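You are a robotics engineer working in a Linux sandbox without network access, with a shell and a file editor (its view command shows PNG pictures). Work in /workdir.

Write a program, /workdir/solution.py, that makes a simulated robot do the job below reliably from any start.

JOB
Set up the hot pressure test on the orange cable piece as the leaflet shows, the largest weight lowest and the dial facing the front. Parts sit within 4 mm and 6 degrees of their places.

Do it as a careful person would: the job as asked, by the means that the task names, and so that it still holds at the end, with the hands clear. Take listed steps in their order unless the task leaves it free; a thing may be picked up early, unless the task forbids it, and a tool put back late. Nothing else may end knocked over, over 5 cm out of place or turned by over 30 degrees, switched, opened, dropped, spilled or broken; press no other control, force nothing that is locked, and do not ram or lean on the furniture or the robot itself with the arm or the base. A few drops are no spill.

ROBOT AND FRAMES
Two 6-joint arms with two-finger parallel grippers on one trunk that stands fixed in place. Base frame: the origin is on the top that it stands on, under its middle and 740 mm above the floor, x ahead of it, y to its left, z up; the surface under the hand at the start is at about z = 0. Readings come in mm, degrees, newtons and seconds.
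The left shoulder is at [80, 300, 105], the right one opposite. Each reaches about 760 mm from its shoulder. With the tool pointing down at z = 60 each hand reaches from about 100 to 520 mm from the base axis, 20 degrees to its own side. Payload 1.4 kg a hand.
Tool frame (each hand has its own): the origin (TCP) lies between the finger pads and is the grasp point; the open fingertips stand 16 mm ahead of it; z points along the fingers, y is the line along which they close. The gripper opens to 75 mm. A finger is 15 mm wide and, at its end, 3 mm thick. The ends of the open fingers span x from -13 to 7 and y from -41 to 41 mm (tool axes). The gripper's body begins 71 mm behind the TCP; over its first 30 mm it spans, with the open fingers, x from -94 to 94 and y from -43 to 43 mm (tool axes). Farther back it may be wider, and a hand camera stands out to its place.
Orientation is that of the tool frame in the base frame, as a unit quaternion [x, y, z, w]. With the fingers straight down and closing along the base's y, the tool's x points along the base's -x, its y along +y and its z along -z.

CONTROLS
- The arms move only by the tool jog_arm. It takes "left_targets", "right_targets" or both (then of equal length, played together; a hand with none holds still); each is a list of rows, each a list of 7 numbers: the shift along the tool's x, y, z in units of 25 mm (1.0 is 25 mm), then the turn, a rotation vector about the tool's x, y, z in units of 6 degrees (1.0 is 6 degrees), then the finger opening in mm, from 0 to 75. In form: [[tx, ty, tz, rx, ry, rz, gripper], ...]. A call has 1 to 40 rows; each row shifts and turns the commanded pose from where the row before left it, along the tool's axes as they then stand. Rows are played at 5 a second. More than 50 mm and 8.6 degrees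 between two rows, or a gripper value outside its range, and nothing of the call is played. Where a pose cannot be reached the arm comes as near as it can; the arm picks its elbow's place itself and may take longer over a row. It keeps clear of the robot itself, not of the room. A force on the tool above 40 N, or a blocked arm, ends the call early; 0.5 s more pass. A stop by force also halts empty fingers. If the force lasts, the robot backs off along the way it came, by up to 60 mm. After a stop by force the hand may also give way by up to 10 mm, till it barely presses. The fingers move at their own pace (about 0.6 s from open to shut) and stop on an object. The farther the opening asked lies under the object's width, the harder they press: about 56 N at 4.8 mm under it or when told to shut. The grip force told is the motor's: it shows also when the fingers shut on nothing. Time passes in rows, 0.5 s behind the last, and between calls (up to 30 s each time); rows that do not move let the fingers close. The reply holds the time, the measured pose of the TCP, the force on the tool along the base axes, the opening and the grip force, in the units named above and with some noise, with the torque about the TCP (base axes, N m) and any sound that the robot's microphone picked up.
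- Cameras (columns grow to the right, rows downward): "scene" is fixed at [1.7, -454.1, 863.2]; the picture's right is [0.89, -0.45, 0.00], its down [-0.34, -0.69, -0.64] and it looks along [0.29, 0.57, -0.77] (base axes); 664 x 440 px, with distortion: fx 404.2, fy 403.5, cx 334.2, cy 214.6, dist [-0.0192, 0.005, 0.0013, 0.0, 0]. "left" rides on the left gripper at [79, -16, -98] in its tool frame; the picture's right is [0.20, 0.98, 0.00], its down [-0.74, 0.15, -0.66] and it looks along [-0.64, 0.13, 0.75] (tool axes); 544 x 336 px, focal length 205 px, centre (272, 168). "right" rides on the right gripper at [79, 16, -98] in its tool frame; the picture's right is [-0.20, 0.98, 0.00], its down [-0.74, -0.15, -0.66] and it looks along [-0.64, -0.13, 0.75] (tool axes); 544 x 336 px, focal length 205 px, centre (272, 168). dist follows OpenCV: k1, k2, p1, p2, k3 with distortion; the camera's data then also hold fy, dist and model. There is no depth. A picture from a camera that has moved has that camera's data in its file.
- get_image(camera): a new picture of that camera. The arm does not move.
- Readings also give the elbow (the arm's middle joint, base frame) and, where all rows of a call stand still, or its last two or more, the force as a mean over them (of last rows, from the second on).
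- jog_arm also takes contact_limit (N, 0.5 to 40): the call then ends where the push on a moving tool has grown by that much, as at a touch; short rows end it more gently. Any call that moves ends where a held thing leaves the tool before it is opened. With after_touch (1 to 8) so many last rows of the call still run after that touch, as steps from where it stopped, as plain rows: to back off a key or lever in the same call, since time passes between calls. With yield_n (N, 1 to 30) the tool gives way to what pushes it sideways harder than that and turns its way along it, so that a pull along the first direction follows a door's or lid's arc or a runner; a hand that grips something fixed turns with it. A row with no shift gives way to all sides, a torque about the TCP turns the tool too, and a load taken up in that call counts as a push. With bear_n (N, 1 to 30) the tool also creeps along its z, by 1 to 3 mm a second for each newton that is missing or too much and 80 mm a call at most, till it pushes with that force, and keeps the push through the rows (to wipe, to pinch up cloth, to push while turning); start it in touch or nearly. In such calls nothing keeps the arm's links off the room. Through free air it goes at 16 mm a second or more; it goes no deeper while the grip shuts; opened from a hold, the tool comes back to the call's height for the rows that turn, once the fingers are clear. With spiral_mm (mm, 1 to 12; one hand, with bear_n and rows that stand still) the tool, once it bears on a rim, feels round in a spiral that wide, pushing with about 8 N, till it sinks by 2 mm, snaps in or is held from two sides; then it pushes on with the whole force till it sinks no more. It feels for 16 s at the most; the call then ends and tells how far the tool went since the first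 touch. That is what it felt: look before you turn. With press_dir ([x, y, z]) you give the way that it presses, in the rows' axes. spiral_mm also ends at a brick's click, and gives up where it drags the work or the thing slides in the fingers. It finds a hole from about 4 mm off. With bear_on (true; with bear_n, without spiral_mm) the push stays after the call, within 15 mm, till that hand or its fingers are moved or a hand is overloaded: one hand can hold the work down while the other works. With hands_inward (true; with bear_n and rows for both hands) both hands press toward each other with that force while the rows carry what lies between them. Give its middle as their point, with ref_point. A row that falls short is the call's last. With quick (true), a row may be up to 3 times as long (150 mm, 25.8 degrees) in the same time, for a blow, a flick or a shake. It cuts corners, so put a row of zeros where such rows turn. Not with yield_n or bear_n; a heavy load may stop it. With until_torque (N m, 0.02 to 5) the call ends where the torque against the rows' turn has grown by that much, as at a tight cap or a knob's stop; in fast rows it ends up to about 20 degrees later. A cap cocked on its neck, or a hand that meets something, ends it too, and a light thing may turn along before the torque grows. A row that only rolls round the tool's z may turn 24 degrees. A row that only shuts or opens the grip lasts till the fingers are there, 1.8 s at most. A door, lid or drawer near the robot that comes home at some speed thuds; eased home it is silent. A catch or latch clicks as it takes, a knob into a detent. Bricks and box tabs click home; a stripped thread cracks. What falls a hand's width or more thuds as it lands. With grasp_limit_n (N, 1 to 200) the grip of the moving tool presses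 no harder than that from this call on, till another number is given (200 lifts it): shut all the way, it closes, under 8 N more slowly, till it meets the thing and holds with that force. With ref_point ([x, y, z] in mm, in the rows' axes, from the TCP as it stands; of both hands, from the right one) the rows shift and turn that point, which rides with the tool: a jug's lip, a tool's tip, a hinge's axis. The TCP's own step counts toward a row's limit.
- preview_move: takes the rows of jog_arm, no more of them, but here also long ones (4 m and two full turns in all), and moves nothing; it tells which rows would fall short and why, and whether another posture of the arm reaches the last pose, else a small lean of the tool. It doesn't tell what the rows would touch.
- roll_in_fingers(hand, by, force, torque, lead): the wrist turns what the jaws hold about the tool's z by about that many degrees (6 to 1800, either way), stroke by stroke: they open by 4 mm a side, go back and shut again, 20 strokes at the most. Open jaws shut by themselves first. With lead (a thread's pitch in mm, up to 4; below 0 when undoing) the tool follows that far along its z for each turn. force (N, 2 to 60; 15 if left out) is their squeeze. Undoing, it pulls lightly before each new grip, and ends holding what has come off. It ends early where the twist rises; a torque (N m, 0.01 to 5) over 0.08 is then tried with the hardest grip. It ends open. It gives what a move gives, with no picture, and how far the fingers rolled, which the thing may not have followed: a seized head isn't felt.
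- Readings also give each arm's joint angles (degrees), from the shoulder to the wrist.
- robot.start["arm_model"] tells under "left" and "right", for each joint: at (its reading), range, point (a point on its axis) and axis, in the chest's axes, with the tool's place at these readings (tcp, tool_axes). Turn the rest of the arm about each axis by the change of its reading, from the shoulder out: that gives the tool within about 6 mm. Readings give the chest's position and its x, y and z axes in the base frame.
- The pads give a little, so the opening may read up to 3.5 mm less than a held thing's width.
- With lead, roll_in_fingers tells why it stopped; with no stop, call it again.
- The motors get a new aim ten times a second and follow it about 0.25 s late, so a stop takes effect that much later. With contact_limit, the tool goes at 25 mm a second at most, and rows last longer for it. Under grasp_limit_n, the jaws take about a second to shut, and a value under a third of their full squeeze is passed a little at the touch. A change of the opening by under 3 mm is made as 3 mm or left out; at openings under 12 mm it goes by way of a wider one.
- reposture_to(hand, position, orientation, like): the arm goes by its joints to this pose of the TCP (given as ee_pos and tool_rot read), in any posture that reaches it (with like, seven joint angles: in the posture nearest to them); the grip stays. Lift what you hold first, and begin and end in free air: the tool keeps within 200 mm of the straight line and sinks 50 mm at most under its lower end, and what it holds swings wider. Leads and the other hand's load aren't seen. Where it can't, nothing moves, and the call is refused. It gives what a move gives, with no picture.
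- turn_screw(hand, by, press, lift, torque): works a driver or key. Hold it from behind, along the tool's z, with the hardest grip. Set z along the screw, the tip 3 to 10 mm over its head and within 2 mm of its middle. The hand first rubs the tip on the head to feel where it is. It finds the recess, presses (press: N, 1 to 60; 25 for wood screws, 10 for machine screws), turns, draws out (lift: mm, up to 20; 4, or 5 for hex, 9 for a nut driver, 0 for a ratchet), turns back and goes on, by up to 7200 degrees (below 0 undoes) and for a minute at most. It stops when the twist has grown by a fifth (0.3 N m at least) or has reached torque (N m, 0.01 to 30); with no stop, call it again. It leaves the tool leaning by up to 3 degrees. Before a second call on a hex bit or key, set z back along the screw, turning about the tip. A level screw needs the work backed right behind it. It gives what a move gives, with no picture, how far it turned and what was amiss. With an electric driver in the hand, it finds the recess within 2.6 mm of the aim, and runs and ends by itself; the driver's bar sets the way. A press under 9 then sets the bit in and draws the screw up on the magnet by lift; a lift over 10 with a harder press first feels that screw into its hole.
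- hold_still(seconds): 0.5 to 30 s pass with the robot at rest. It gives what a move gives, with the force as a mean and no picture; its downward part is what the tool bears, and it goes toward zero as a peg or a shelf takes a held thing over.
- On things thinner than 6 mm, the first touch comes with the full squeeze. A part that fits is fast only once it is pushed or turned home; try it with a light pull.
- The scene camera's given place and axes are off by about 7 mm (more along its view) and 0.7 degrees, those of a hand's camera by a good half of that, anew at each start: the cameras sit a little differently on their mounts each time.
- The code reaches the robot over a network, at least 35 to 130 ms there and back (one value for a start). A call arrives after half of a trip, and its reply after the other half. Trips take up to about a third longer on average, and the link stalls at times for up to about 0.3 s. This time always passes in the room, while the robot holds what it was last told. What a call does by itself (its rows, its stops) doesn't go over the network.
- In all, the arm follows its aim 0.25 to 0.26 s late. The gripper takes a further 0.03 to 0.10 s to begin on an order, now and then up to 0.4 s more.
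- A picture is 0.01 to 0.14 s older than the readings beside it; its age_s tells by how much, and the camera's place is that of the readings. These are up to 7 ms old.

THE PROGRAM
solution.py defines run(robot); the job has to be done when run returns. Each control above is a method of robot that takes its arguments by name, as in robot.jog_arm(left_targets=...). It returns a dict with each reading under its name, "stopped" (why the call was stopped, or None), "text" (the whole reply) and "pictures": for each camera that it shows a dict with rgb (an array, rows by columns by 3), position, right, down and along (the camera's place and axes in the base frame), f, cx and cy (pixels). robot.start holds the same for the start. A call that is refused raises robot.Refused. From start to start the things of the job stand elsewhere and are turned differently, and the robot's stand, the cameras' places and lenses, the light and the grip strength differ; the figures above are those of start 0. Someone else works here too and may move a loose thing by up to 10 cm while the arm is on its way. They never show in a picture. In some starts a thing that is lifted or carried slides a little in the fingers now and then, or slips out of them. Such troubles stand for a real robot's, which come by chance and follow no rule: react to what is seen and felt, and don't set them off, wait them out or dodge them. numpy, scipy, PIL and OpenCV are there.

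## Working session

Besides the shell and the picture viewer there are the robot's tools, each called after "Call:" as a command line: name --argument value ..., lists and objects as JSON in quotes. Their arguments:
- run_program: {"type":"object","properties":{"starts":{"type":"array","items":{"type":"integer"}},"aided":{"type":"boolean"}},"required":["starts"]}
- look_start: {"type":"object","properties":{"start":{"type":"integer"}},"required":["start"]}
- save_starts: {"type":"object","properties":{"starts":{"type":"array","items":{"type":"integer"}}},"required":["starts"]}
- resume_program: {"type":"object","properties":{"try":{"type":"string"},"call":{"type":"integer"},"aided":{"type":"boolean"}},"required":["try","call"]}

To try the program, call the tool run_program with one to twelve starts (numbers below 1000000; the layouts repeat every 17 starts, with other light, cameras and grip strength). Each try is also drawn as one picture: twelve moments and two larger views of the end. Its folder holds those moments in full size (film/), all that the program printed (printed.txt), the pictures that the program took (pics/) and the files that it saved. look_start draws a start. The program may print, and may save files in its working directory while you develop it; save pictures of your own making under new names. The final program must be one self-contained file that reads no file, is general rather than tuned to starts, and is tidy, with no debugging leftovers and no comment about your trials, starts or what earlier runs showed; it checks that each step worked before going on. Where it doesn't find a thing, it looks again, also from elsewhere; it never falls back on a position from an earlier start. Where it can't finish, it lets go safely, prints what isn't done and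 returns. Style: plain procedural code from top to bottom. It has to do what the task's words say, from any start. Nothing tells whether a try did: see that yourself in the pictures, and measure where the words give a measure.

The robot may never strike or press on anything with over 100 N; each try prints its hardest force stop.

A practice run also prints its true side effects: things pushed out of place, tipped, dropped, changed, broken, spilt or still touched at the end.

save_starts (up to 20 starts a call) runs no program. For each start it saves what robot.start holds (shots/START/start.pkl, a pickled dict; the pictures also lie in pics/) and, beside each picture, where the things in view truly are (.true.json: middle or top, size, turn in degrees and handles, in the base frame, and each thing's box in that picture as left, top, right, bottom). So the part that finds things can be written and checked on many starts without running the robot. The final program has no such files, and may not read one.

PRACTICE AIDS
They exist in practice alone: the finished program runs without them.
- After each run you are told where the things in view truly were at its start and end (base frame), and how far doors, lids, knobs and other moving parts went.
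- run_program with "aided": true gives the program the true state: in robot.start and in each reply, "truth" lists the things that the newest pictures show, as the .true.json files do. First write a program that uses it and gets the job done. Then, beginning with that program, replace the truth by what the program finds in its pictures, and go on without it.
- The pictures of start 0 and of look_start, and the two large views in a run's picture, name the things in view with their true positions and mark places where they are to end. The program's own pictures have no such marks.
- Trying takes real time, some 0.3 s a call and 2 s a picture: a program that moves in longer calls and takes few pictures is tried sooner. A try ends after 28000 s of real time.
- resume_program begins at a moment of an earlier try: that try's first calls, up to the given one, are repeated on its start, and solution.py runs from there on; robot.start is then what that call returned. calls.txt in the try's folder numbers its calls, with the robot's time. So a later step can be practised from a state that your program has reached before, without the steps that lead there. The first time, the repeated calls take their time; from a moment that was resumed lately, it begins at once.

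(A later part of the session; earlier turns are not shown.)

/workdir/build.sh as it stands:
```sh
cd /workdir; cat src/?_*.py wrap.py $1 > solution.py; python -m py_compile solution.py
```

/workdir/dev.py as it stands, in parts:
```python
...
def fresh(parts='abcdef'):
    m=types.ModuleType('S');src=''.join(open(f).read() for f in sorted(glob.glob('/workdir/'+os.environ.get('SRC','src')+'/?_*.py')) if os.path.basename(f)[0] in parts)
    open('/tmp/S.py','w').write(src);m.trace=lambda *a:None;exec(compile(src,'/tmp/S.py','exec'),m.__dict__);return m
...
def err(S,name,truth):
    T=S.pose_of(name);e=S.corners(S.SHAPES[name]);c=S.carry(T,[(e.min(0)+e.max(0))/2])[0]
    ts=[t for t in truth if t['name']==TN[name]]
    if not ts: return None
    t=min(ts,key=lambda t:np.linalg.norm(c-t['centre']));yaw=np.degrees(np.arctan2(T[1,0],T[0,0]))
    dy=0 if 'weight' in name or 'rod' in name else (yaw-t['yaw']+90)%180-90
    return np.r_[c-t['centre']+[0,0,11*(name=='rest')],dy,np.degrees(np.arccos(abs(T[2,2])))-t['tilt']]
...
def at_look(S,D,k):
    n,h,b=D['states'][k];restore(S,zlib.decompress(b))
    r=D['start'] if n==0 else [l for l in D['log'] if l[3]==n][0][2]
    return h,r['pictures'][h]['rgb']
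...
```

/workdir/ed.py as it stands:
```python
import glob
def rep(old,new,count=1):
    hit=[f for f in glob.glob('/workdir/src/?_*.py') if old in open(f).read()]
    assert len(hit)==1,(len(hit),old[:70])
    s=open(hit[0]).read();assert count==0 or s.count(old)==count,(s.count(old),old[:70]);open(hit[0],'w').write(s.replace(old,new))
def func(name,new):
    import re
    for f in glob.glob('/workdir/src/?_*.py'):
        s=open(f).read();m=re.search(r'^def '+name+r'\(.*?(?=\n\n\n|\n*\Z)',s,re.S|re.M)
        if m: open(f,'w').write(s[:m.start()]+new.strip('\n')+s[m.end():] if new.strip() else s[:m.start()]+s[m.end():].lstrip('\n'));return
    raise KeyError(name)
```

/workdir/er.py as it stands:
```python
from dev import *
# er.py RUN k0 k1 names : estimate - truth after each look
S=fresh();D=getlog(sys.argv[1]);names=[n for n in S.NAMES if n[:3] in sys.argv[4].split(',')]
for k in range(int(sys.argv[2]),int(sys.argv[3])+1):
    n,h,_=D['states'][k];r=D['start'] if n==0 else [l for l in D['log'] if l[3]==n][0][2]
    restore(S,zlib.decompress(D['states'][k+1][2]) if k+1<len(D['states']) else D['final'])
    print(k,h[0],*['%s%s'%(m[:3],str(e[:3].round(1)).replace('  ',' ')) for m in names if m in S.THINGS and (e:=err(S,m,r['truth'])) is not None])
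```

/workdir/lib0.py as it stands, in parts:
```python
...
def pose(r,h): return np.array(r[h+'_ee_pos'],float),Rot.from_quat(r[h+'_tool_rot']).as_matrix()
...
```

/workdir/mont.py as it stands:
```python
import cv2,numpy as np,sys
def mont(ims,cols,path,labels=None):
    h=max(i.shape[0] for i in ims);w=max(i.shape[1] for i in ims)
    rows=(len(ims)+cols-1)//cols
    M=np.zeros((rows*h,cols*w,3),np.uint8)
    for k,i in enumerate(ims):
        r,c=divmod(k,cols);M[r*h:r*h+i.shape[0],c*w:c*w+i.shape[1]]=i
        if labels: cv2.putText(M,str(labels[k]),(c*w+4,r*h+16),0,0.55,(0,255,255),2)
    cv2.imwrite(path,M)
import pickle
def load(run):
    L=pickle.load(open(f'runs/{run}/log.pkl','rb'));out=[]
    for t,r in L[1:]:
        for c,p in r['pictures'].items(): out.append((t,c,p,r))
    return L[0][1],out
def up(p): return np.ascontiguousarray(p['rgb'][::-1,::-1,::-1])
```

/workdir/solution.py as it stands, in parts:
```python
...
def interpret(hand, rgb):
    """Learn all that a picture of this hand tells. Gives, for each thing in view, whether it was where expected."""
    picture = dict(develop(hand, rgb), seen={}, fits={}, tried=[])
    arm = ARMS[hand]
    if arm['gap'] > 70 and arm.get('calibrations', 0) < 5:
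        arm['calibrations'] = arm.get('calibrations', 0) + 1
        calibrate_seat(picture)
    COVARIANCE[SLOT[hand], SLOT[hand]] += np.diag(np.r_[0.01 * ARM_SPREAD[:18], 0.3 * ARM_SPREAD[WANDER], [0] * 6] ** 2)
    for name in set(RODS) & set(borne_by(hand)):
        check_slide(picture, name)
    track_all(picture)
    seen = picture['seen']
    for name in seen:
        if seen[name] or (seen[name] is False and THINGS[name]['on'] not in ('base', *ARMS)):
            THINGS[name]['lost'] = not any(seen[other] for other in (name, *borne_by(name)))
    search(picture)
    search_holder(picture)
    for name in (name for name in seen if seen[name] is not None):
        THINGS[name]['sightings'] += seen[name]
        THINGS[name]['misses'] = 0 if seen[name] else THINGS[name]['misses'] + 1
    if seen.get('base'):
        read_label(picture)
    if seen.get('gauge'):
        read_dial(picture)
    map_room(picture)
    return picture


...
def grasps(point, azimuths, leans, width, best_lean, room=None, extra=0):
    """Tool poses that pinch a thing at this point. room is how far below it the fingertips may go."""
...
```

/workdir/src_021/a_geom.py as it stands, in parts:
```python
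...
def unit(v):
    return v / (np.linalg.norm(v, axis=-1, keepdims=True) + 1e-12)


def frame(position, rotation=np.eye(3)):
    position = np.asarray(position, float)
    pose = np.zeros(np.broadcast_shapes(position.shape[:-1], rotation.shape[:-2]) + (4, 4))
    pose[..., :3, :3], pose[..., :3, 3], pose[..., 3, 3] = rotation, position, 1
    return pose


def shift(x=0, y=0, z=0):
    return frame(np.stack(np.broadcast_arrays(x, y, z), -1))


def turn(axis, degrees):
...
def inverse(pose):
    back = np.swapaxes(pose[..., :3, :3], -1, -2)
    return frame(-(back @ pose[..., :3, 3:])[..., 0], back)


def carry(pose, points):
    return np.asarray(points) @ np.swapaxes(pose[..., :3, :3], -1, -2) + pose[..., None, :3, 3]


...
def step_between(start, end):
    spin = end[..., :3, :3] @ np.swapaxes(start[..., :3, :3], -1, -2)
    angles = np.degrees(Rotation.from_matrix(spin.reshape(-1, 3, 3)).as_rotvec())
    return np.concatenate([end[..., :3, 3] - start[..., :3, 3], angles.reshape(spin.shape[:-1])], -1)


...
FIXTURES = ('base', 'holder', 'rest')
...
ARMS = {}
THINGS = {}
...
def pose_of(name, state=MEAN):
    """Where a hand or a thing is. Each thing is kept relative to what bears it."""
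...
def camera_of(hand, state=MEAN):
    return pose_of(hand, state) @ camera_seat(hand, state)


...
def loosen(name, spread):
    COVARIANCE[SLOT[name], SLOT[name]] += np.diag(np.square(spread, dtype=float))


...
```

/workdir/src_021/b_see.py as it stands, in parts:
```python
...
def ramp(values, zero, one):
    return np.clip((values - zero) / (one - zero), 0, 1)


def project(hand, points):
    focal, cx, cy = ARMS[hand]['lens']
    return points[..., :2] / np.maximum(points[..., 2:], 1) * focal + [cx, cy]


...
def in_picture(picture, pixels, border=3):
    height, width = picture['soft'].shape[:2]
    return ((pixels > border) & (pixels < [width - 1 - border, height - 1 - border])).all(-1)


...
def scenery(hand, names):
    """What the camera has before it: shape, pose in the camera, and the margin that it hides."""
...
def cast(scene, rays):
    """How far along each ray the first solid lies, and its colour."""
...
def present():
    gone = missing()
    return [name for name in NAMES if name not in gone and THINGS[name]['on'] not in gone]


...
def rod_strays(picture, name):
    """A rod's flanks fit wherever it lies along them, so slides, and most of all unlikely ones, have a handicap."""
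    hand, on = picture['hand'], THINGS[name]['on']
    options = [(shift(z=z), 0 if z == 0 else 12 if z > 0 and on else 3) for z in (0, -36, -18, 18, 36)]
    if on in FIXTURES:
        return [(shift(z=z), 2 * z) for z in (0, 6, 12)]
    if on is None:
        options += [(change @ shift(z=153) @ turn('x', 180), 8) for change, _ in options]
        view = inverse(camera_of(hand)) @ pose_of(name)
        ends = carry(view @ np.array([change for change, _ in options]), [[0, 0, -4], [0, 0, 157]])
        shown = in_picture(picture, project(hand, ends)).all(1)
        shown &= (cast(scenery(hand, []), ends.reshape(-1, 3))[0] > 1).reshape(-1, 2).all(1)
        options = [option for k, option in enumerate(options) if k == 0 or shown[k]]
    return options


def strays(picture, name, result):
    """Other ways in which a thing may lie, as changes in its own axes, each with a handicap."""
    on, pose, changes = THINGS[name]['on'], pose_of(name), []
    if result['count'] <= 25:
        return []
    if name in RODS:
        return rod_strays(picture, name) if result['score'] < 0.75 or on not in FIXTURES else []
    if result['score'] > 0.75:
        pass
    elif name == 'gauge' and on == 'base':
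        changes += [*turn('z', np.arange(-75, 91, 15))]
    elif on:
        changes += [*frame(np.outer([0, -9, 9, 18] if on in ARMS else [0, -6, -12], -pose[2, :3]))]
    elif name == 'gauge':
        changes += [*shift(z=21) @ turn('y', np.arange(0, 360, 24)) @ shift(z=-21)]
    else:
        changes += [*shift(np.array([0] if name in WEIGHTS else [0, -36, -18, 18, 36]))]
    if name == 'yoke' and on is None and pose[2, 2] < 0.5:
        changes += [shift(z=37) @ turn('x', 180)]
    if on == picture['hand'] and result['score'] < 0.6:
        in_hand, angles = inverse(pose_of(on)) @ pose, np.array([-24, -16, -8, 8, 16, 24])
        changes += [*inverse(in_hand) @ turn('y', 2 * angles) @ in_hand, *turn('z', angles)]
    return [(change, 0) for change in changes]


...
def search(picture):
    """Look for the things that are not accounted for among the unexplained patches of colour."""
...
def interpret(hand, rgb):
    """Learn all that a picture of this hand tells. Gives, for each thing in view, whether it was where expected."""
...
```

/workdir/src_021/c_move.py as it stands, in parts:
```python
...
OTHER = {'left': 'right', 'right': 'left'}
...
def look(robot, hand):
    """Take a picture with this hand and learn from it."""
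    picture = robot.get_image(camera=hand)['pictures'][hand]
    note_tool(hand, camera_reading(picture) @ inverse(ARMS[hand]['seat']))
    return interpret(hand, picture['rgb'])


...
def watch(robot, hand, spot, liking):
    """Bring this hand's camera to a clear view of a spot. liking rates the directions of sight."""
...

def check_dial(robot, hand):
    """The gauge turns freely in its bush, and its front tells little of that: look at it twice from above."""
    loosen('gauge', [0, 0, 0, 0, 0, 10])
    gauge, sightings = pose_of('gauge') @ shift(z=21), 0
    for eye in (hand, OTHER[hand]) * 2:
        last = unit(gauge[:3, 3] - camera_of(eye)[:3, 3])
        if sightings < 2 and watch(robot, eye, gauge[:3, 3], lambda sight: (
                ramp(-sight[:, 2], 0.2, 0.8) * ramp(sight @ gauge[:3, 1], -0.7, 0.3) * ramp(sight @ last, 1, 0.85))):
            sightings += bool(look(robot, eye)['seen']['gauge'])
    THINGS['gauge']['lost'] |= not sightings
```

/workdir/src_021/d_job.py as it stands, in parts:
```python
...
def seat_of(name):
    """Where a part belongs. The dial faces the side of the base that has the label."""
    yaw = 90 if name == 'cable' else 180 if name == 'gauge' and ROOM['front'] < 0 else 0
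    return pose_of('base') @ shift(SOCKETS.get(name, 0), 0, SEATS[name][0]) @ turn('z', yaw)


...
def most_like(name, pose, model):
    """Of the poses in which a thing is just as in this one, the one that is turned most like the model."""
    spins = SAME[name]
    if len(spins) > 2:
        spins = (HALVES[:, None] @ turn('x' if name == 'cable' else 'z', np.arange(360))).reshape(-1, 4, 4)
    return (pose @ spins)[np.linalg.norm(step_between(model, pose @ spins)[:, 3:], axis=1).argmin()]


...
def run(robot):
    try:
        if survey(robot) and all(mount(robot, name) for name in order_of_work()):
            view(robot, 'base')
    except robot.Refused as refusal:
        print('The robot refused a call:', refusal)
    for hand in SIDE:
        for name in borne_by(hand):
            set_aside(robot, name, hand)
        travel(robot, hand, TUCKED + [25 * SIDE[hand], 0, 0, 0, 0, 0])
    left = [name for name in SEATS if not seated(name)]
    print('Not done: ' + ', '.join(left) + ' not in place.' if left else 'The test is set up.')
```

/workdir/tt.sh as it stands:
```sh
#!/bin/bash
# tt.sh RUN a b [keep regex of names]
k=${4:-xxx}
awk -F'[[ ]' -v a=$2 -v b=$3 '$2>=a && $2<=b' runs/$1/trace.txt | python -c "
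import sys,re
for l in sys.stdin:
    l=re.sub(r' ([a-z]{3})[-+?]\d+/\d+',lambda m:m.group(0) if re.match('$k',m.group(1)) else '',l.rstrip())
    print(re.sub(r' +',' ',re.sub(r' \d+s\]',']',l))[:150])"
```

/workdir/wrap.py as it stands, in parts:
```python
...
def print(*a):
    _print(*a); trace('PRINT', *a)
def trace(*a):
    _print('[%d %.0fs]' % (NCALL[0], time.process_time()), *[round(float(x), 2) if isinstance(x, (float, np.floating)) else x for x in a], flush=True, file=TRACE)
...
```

```bash
cd /workdir; export OMP_NUM_THREADS=1; ./tt.sh 021_start75 302 345 'gau|bri'; python er.py 021_start75 79 92 gau,bri; ./tt.sh 021_start78 296 322 'gau|bri'
```

```text
[305] look 79 l gau+71/247
[305] pick gauge off [-0.2 0.2 0.1 -0.1 0.1 -0. ] to go [ 2.3 1. -49.3 0.1 -0.5 0.2]
[309] look 80 l gau+61/312
[309] pick gauge off [-0.3 0.2 0.2 -0.2 0.2 -0.1] to go [ 0.8 0.2 -0.4 0. 0.2 -0.1]
[310] gap 53.0 53
[312] look 81 l gau+71/265
[312] insert gauge merit 18.02 [0. 0.]
[314] look 82 l bri+89/91 gau+59/259
[315] watch [ -11.5 -107.8 215.3] [ 0.2 0.8 -0.5]
[316] look 83 r bri+89/156 gau+67/65
[316] over [ 0.6 1.3 21.2 0.4 -0. -1.2]
[318] look 84 r bri+91/153 gau+67/72
[319] look 85 l bri+84/160 gau+53/259
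[319] over [ 1. 0.6 7. 0.8 0.2 -0.3]
[325] lag [ 0.3 0.1 -0.6] [-0.1 1.2 1.1]
[326] look 86 r bri+87/113 gau+69/59
[326] entered [ 0.2 0.6 -0.5]
[327] lag [ 0.2 -0.8 2.1] [ 0.3 -0.8 1.3]
[328] strayed gauge [ 0. 0. -9.] 27.0 13.06 0.88
[328] look 87 r bri+82/67 gau+88/47
[329] look 88 l bri+84/286 gau-22/241
[329] down [ 10.2 0.9 -8.7 0.1 -6. -10.7] [ 0.3 -0.8 1.3]
[329] PRINT The gauge did not go in.
[331] strayed gauge [-0.1 0.9 8.9] 62.21 -62.21 0.64
[331] look 89 l bri+86/68 gau+64/256
[331] insert gauge merit 17.19 [-0. -1.5]
[334] look 90 l bri+90/88 gau+65/258
[335] watch [142.5 -53.7 263.7] [ 0.3 0.9 -0.4]
[336] strayed gauge [ 0. 0. -0.] 13.59 -5.78 0.64
[336] look 91 r bri+89/127 gau+64/51
[336] over [-1.9 -0.4 23.6 2. 1.9 3. ]
[338] look 92 r bri+86/128 gau+67/54
[339] look 93 l bri+84/142 gau+51/262
[339] over [ 1.3 0.8 9.4 -0.7 0.6 -2.6]
[345] lag [ 0.1 0.4 -1.2] [-0.2 0.4 -0.1]
79 l bri[-0.3 -4.7 0.9] gau[-0.9 -6.4 0.3]
80 l bri[-0.3 -4.7 0.9] gau[-2.1 -5.2 27.3]
81 l bri[-0.3 -4.6 0.9] gau[-165.4 -27.1 208.5]
82 l bri[-0.2 -4.8 1. ] gau[ 1.4 -6.  1. ]
83 r bri[-0.7 -4.6 0.8] gau[ -0.3 -8.3 -12.2]
84 r bri[-0.7 -4.4 0.7] gau[-1. -5.  0.7]
85 l bri[-0.7 -4.3 0.7] gau[ -1.9 -5.6 -21.9]
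86 r bri[ 0.2 -4.2 0.7] gau[ -2.1 -8.1 -22.4]
87 r bri[ 0.1 -5.1 0.7] gau[ 8.4 -5.6 -8.3]
88 l bri[ 0.2 -5.2 1. ] gau[ 9.7 -4.2 60.2]
89 l bri[ 0.2 -3.9 1. ] gau[-0.6 -5.3 -3.6]
90 l bri[ 0.2 -4.  1. ] gau[ 1. -5.5 1.4]
91 r bri[ 0.1 -3.9 0.9] gau[ 0.5 -4.8 -12. ]
92 r bri[ 0.1 -3.8 0.9] gau[ 0. -4.4 1.6]
[298] look 85 l gau+69/288
[298] pick gauge off [ 0.4 -0. 1. 0.1 0.3 1.2] to go [-1.4 -0.4 -0.5 0.3 0.1 0.5]
[300] gap 52.1 53
[302] look 86 l gau+74/268
[302] insert gauge merit 26.16 [0. 0.]
[304] look 87 l bri+97/102 gau+54/263
[305] watch [142.8 -53.5 255.5] [ 0.2 0.9 -0.4]
[306] strayed gauge [ 0. 0. -0.] 27.83 15.33 0.73
[306] look 88 r bri+81/127 gau+73/70
[306] over [-2.5 3.6 19.3 1.9 4.4 1.6]
[310] look 89 r bri+83/124 gau+64/67
[311] look 90 l bri+97/133 gau+53/257
[311] over [-0.5 1.5 8. 1.6 -0. -0.7]
[316] lag [-0.7 0.8 -1.7] [0.4 0.8 0.3]
[317] look 91 r bri+81/116 gau+65/34
[317] entered [-0.6 1.1 -1.6]
[318] lag [1.3 0.6 2. ] [-0.8 -1. 2. ]
[319] look 92 r bri+77/97
[320] strayed gauge [0. 0.1 9. ] 60.08 38.74 0.62
[320] look 93 l bri+83/231 gau+62/252
[320] down [ 2.5 0.5 0.6 -2.1 -7.1 1.3] [-0.8 -1. 2. ]
[320] PRINT The gauge did not go in.
[322] look 94 l bri+96/88 gau+56/274
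[322] insert gauge merit 26.3 [-0.2 -1.5]
```

```bash
cd /workdir; cat reg.py; cat regs.py
```

```text
from dev import *
# reg.py tag part nparts runs... : per-look change of error against truth
tag,part,nparts=sys.argv[1],int(sys.argv[2]),int(sys.argv[3]);S=fresh();out=[]
runs=sorted(sum([glob.glob('runs/'+g) for g in sys.argv[4:]],[]))[part::nparts]
def errs(truth):
    E={}
    for n in S.present():
        e=err(S,n,truth)
        if e is not None: E[n]=np.linalg.norm(e[:3])
    return E
for run in runs:
    D=pickle.load(open(run+'/log.pkl','rb'));R={l[3]:l[2] for l in D['log']};last=None
    for k,(n,h,b) in enumerate(D['states'][:135]):
        if n==0: continue
        h,rgb=at_look(S,D,k);ev=[];S.trace=lambda *a:ev.append((a[0].strip(),a[1]))
        if S.missing() and k>14: continue
        tr=R[n]['truth'];a=errs(tr);on={m:t['on'] for m,t in S.THINGS.items()};t=time.time();p=S.interpret(h,rgb);t=time.time()-t;b=errs(tr)
        out.append(dict(run=run[5:],k=k,h=h,a=a,b=b,ev=ev,on=on,t=t,seen=p['seen'],sc={m:(f['score'],f['count']) for m,f in p['fits'].items()}))
pickle.dump(out,open(f'/tmp/reg_{tag}_{part}.pkl','wb'))
import sys,pickle,glob,numpy as np,collections
for tag in sys.argv[1].split(','):
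    O=sum([pickle.load(open(f,'rb')) for f in sorted(glob.glob(f'/tmp/reg_{tag}_*.pkl'))],[]);bad=[];good=0;C=collections.Counter();E=collections.defaultdict(list)
    for o in O:
        for n in o['a']:
            kind='held' if o['on'][n] in('left','right') else 'base' if o['on'][n]=='base' else 'top'
            if n in o['b']:
                d=o['b'][n]-o['a'][n]
                if d>4: bad.append('%s:%d%s %s %s %.0f>%.0f'%(o['run'].replace('_start','/'),o['k'],o['h'][0],n[:3],kind,o['a'][n],o['b'][n]));C['bad '+kind]+=1
                if d<-4: C['good '+kind]+=1
                if o['seen'].get(n): E[kind].append(min(o['b'][n],10))
                if o['a'][n]>12 and o['b'][n]>12 and o['seen'].get(n): C['kept '+kind]+=1
            else: C['lost ok' if o['a'][n]>8 else 'lost wrongly']+=1
        C['strays']+=sum(e[0]=='strayed' for e in o['ev']);C['new']+=len(set(o['b'])-set(o['a']));C['newbad']+=sum(o['b'][n]>25 for n in set(o['b'])-set(o['a']))
    print(tag,len(O),'t%.2f'%np.mean([o['t'] for o in O]),dict(sorted(C.items())),{k:(len(v),round(float(np.mean(v)),3)) for k,v in E.items()})
    if len(sys.argv)>2: print(' | '.join(bad))
```

```bash
cd /workdir; cat > t23.py <<'EOF'
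from dev import *
part=int(sys.argv[1]);S=fresh();orig=S.strays
def rel(n,truth,B):
    e=err(S,n,truth)
    return None if e is None else np.linalg.norm(e[:3]-B)
for run in sorted(glob.glob('runs/02[01]_*'))[part::2]:
    D=pickle.load(open(run+'/log.pkl','rb'));R={l[3]:l[2] for l in D['log']}
    import re
    ks=set();prev=False
    for l in open(run+'/trace.txt'):
        if 'strayed' in l: prev=True
        m=re.search(r' look (\d+) ',l)
        if m:
            if prev: ks.add(int(m.group(1)))
            prev=False
    for k in sorted(ks):
        n,h,b=D['states'][k]
        if n==0: continue
        h,rgb=at_look(S,D,k);held=[m for m,t in S.THINGS.items() if t['on'] in S.ARMS]
        if not held: continue
        m=held[0];tr=R[n]['truth'];ev=[];S.trace=lambda *a:ev.append(a);S.strays=orig
        p=S.interpret(h,rgb);ev=[e for e in ev if e[0].strip()=='strayed' and e[1]==m]
        if not ev: continue
        eb=err(S,'base',tr)
        if eb is None or err(S,m,tr) is None: continue
        a=rel(m,tr,eb[:3]);ta=err(S,m,tr)[4];cnt=p['fits'][m]['count']
        at_look(S,D,k);S.strays=lambda p,n,r:[] if n==m else orig(p,n,r);p=S.interpret(h,rgb);b=rel(m,tr,err(S,'base',tr)[:3])
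        print(m[:3],'own' if S.THINGS[m]['on']==h else 'OTHER',run[5:],k,'with %.1f (tilt %.0f) without %.1f (%.0f)'%(a,ta,b,err(S,m,tr)[4]),ev[0][2].round(),'ev %.0f<%.0f sc %.2f n%d'%(*ev[0][3:6],cnt),flush=True)
EOF
export OMP_NUM_THREADS=1; (python t23.py 0 > /tmp/a0 & python t23.py 1 > /tmp/a1; wait); sort /tmp/a0 /tmp/a1 | sed 's/_start/\//'
```

```text
bri own 020/52 92 with 2.0 (tilt -1) without 2.6 (-5) [ 0.  0. -9.] ev 90<-58 sc 0.86 n184
bri own 020/52 93 with 1.1 (tilt 0) without 2.4 (-4) [15.  6.  1.] ev 84<-58 sc 0.72 n243
bri own 021/68 86 with 2.1 (tilt 2) without 2.2 (2) [0. 0. 0.] ev 100<-41 sc 0.82 n192
bri own 021/70 78 with 1.9 (tilt -0) without 2.3 (-4) [-0.  0.  9.] ev 103<-64 sc 0.88 n201
bri own 021/70 79 with 1.8 (tilt -0) without 2.3 (-5) [ 8. -3. -0.] ev 92<-72 sc 0.87 n219
cab own 020/54 121 with 5.1 (tilt -1) without 1.6 (-1) [ 0.  0. -0.] ev 64<37 sc 0.89 n124
gau OTHER 020/51 98 with 1.2 (tilt -0) without 2.5 (3) [ 0. -0. -0.] ev 24<12 sc 0.79 n60
gau OTHER 020/52 109 with 1.3 (tilt -1) without 7.2 (1) [-0.  0.  9.] ev 24<-6 sc 0.86 n57
gau OTHER 020/53 129 with 2.9 (tilt 1) without 2.6 (2) [ 0. -0. -0.] ev 23<2 sc 0.77 n66
gau OTHER 020/58 118 with 1.8 (tilt 1) without 3.9 (-1) [ 0. -0. -0.] ev 17<-31 sc 0.69 n61
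gau OTHER 020/58 122 with 15.2 (tilt 6) without 1.6 (-0) [-0. -0. -9.] ev 32<14 sc 0.79 n54
gau OTHER 020/58 136 with 2.8 (tilt 0) without 4.5 (3) [ 0. -0. -0.] ev 25<4 sc 0.90 n54
gau OTHER 020/61 102 with 2.8 (tilt 1) without 3.8 (-1) [ 0. -0. -0.] ev 18<-14 sc 0.90 n25
gau OTHER 021/69 76 with 2.6 (tilt 0) without 5.9 (0) [-0. -0.  9.] ev 35<8 sc 0.94 n48
gau OTHER 021/73 107 with 2.4 (tilt 0) without 1.9 (-2) [ 0. -0.  9.] ev 15<4 sc 0.61 n92
gau OTHER 021/74 82 with 2.2 (tilt 0) without 4.3 (-1) [ 0.  0. -0.] ev 37<-12 sc 0.82 n49
gau OTHER 021/75 87 with 13.2 (tilt 5) without 2.6 (-1) [ 0.  0. -9.] ev 27<13 sc 0.88 n47
gau OTHER 021/75 91 with 0.8 (tilt -0) without 2.3 (-2) [ 0.  0. -0.] ev 14<-6 sc 0.64 n51
gau OTHER 021/77 106 with 3.1 (tilt -0) without 3.0 (0) [0. 0. 9.] ev 23<7 sc 0.75 n69
gau OTHER 021/77 110 with 2.3 (tilt 1) without 4.2 (-1) [-0.  0. -0.] ev 29<-19 sc 0.75 n75
gau OTHER 021/77 94 with 4.0 (tilt 0) without 1.9 (-2) [-0. -0.  9.] ev 32<17 sc 0.85 n67
gau OTHER 021/77 97 with 5.7 (tilt 1) without 3.3 (-1) [ 0. -0. -9.] ev 16<-5 sc 0.80 n57
gau OTHER 021/78 88 with 1.4 (tilt -0) without 2.2 (-2) [ 0.  0. -0.] ev 28<15 sc 0.73 n70
gau OTHER 021/78 97 with 1.8 (tilt 2) without 2.9 (-6) [-0. -0. -0.] ev 14<-10 sc 0.67 n48
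gau OTHER 021/79 72 with 1.7 (tilt 1) without 3.4 (0) [ 0.  0. -0.] ev 19<-31 sc 0.63 n134
gau own 020/54 205 with 1.8 (tilt -7) without 3.7 (-11) [0. 0. 0.] ev 70<38 sc 0.72 n249
gau own 020/56 118 with 2.5 (tilt 4) without 2.4 (0) [-0. -0. -0.] ev 14<-1 sc 0.57 n134
gau own 021/75 89 with 3.1 (tilt 1) without 14.3 (5) [-0.  1.  9.] ev 62<-62 sc 0.64 n256
gau own 021/77 102 with 1.1 (tilt -2) without 1.5 (-4) [ 0. -0. -0.] ev 112<92 sc 0.73 n285
gau own 021/77 107 with 2.8 (tilt -0) without 3.2 (-0) [-0. -1. -9.] ev 100<-57 sc 0.72 n254
gau own 021/77 96 with 2.2 (tilt -0) without 3.8 (-0) [ 0. -0. -9.] ev 110<-72 sc 0.69 n293
gau own 021/78 93 with 2.7 (tilt 4) without 2.5 (-2) [0. 0. 9.] ev 60<39 sc 0.62 n252
inn OTHER 020/61 18 with 33.9 (tilt -2) without 50.4 (-13) [  0.   0. -18.] ev 24<-4 sc 0.93 n44
inn OTHER 020/61 19 with 36.7 (tilt -3) without 35.5 (-7) [0. 0. 0.] ev 25<-11 sc 0.70 n53
inn OTHER 020/61 27 with 3.0 (tilt -2) without 7.4 (-1) [0. 0. 0.] ev 23<-10 sc 0.91 n42
inn OTHER 020/61 32 with 2.9 (tilt -1) without 21.2 (-7) [  0.   0. -18.] ev 25<-15 sc 0.82 n60
inn OTHER 020/61 36 with 3.9 (tilt -1) without 7.2 (2) [0. 0. 0.] ev 15<-14 sc 0.85 n32
inn own 021/74 21 with 7.1 (tilt 1) without 3.8 (-2) [0. 0. 0.] ev 35<27 sc 0.97 n108
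inn own 021/74 22 with 2.3 (tilt -0) without 6.4 (-4) [0. 0. 0.] ev 32<24 sc 0.98 n110
lar own 021/68 58 with 4.2 (tilt 2) without 2.9 (-0) [0. 0. 9.] ev 17<7 sc 0.79 n46
med own 020/51 59 with 9.4 (tilt 16) without 3.8 (-2) [ 1. -5.  0.] ev 7<3 sc 0.73 n35
med own 020/51 60 with 2.3 (tilt -2) without 10.5 (31) [ 1. -5.  8.] ev 21<-16 sc 0.81 n59
med own 021/75 53 with 4.0 (tilt 5) without 2.9 (-1) [0. 0. 0.] ev 8<-1 sc 0.80 n21
med own 021/75 57 with 3.9 (tilt -0) without 3.7 (7) [  2.  -1. -18.] ev 28<9 sc 0.93 n58
out OTHER 020/55 29 with 2.3 (tilt 0) without 5.5 (0) [0. 0. 0.] ev 28<-17 sc 0.83 n58
out own 020/52 16 with 1.9 (tilt 1) without 36.1 (1) [  0.   0. -36.] ev 15<-1 sc 0.86 n102
out own 020/54 42 with 12.7 (tilt -1) without 19.2 (10) [0. 0. 0.] ev 78<15 sc 0.93 n103
out own 020/60 47 with 3.9 (tilt -5) without 1.7 (-3) [0. 0. 0.] ev 45<22 sc 0.88 n81
out own 020/60 48 with 5.1 (tilt -7) without 4.4 (-5) [0. 0. 0.] ev 41<32 sc 0.81 n83
out own 021/71 22 with 7.7 (tilt 1) without 3.3 (-2) [0. 0. 0.] ev 37<28 sc 0.98 n119
out own 021/71 23 with 2.0 (tilt -0) without 6.1 (-4) [0. 0. 0.] ev 34<25 sc 0.98 n123
out own 021/78 21 with 13.2 (tilt 3) without 8.2 (-1) [0. 0. 0.] ev 35<26 sc 0.99 n101
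out own 021/78 24 with 6.5 (tilt -2) without 11.8 (-5) [0. 0. 0.] ev 31<21 sc 0.99 n101
yok own 020/52 45 with 1.9 (tilt 0) without 25.6 (20) [ -0.   7. -16.] ev 146<-56 sc 0.91 n290
yok own 020/54 133 with 6.3 (tilt 2) without 19.0 (1) [-0. -0. -9.] ev 88<-4 sc 0.83 n210
```

```bash
cd /workdir; cat > e.py <<'EOF'
from ed import *
rep('''    options = [(shift(z=z), 0 if z == 0 else 12 if z > 0 and on else 3) for z in (0, -36, -18, 18, 36)]
    if on in FIXTURES:
        return [(shift(z=z), 2 * z) for z in (0, 6, 12)]
    if on is None:
        options += [(change @ shift(z=153) @ turn('x', 180), 8) for change, _ in options]
        view = inverse(camera_of(hand)) @ pose_of(name)
        ends = carry(view @ np.array([change for change, _ in options]), [[0, 0, -4], [0, 0, 157]])
        shown = in_picture(picture, project(hand, ends)).all(1)
        shown &= (cast(scenery(hand, []), ends.reshape(-1, 3))[0] > 1).reshape(-1, 2).all(1)
        options = [option for k, option in enumerate(options) if k == 0 or shown[k]]
    return options
''','''    if on in FIXTURES:
        return [(shift(z=z), 2 * z) for z in (0, 6, 12)]
    if on in ARMS:
        return [(shift(z=z), 12 if z > 0 else 4) for z in (0, -36, -18, 18, 36)]
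    options = [(shift(z=z), 3 * (z != 0)) for z in (0, -36, -18, 18, 36)]
    options += [(change @ shift(z=153) @ turn('x', 180), 8) for change, _ in options]
    view = inverse(camera_of(hand)) @ pose_of(name)
    ends = carry(view @ np.array([change for change, _ in options]), [[0, 0, -4], [0, 0, 157]])
    shown = in_picture(picture, project(hand, ends)).all(1)
    shown &= (cast(scenery(hand, []), ends.reshape(-1, 3))[0] > 1).reshape(-1, 2).all(1)
    return [option for k, option in enumerate(options) if k == 0 or shown[k]]
''')
rep('''    elif on:
        changes += [*frame(np.outer([0, -9, 9, 18] if on in ARMS else [0, -6, -12], -pose[2, :3]))]
''','''    elif on:
        rises = [0, 9, -9, -18] if on == picture['hand'] else [0] if on in ARMS else [0, 6, 12]
        changes += [*frame(np.outer(rises, pose[2, :3]))]
''')
func('check_dial','''
def inspect(robot, name, hand):
    """Nothing guides the cable lengthwise, nor the gauge's turn in its bush: look at that twice from above."""
    loosen(name, [0, 3, 0, 0, 0, 0] if name == 'cable' else [0, 0, 0, 0, 0, 10])
    middle, sightings = pose_of(name) @ shift(z=21 * (name == 'gauge')), 0

    def liking(sight):
        along, facing = (sight @ middle[:3, :2]).T
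        telling = ramp(np.abs(along), 0.7, 0.1) if name == 'cable' else ramp(facing, -0.7, 0.3)
        return telling * ramp(-sight[:, 2], 0.2, 0.8) * ramp(sight @ last, 1, 0.85)

    for eye in (hand, OTHER[hand]) * 2:
        last = unit(middle[:3, 3] - camera_of(eye)[:3, 3])
        if sightings < 2 and watch(robot, eye, middle[:3, 3], liking):
            sightings += bool(look(robot, eye)['seen'][name])
    THINGS[name]['lost'] |= not sightings
''')
rep('''    if name == 'gauge' and on == 'base':
        check_dial(robot, hand)''','''    if name in ('cable', 'gauge') and on == 'base':
        inspect(robot, name, hand)''')
func('seated','''
def seated(name, share=0.5):
    """Whether a part was seen in its place, within this share of the tolerance wherever no guide holds it."""
    if name not in present() or THINGS[name]['on'] != 'base':
        return False
    off = step_between(most_like(name, seat_of(name), pose_of(name)), pose_of(name))
    trace('seated?', name, off)  # dev
    return (np.hypot(*off[:2]) < (4 * share if name == 'cable' else 4.5) and off[2] < 4.5
            and np.hypot(*off[3:5]) < 6 and abs(off[5]) < 6 * share)
''')
rep('if not seated(name)]','if not seated(name, 1)]')
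EOF
python e.py; grep -n "on in FIXTURES\|'on'\] == 'base'" src/*.py | head
```

```text
src/b_see.py:373:    if on in FIXTURES:
```

```bash
cd /workdir; cat > e.py <<'EOF'
from ed import *
rep('''seen={}, fits={}, tried=[])
''','''seen={}, fits={})
    picture['tried'] = []  # dev
''')
EOF
python e.py; rm -rf src_022; cp -r src src_022; bash build.sh; python -m pyflakes solution.py 2>/dev/null | head
```

```text
(no output)
```

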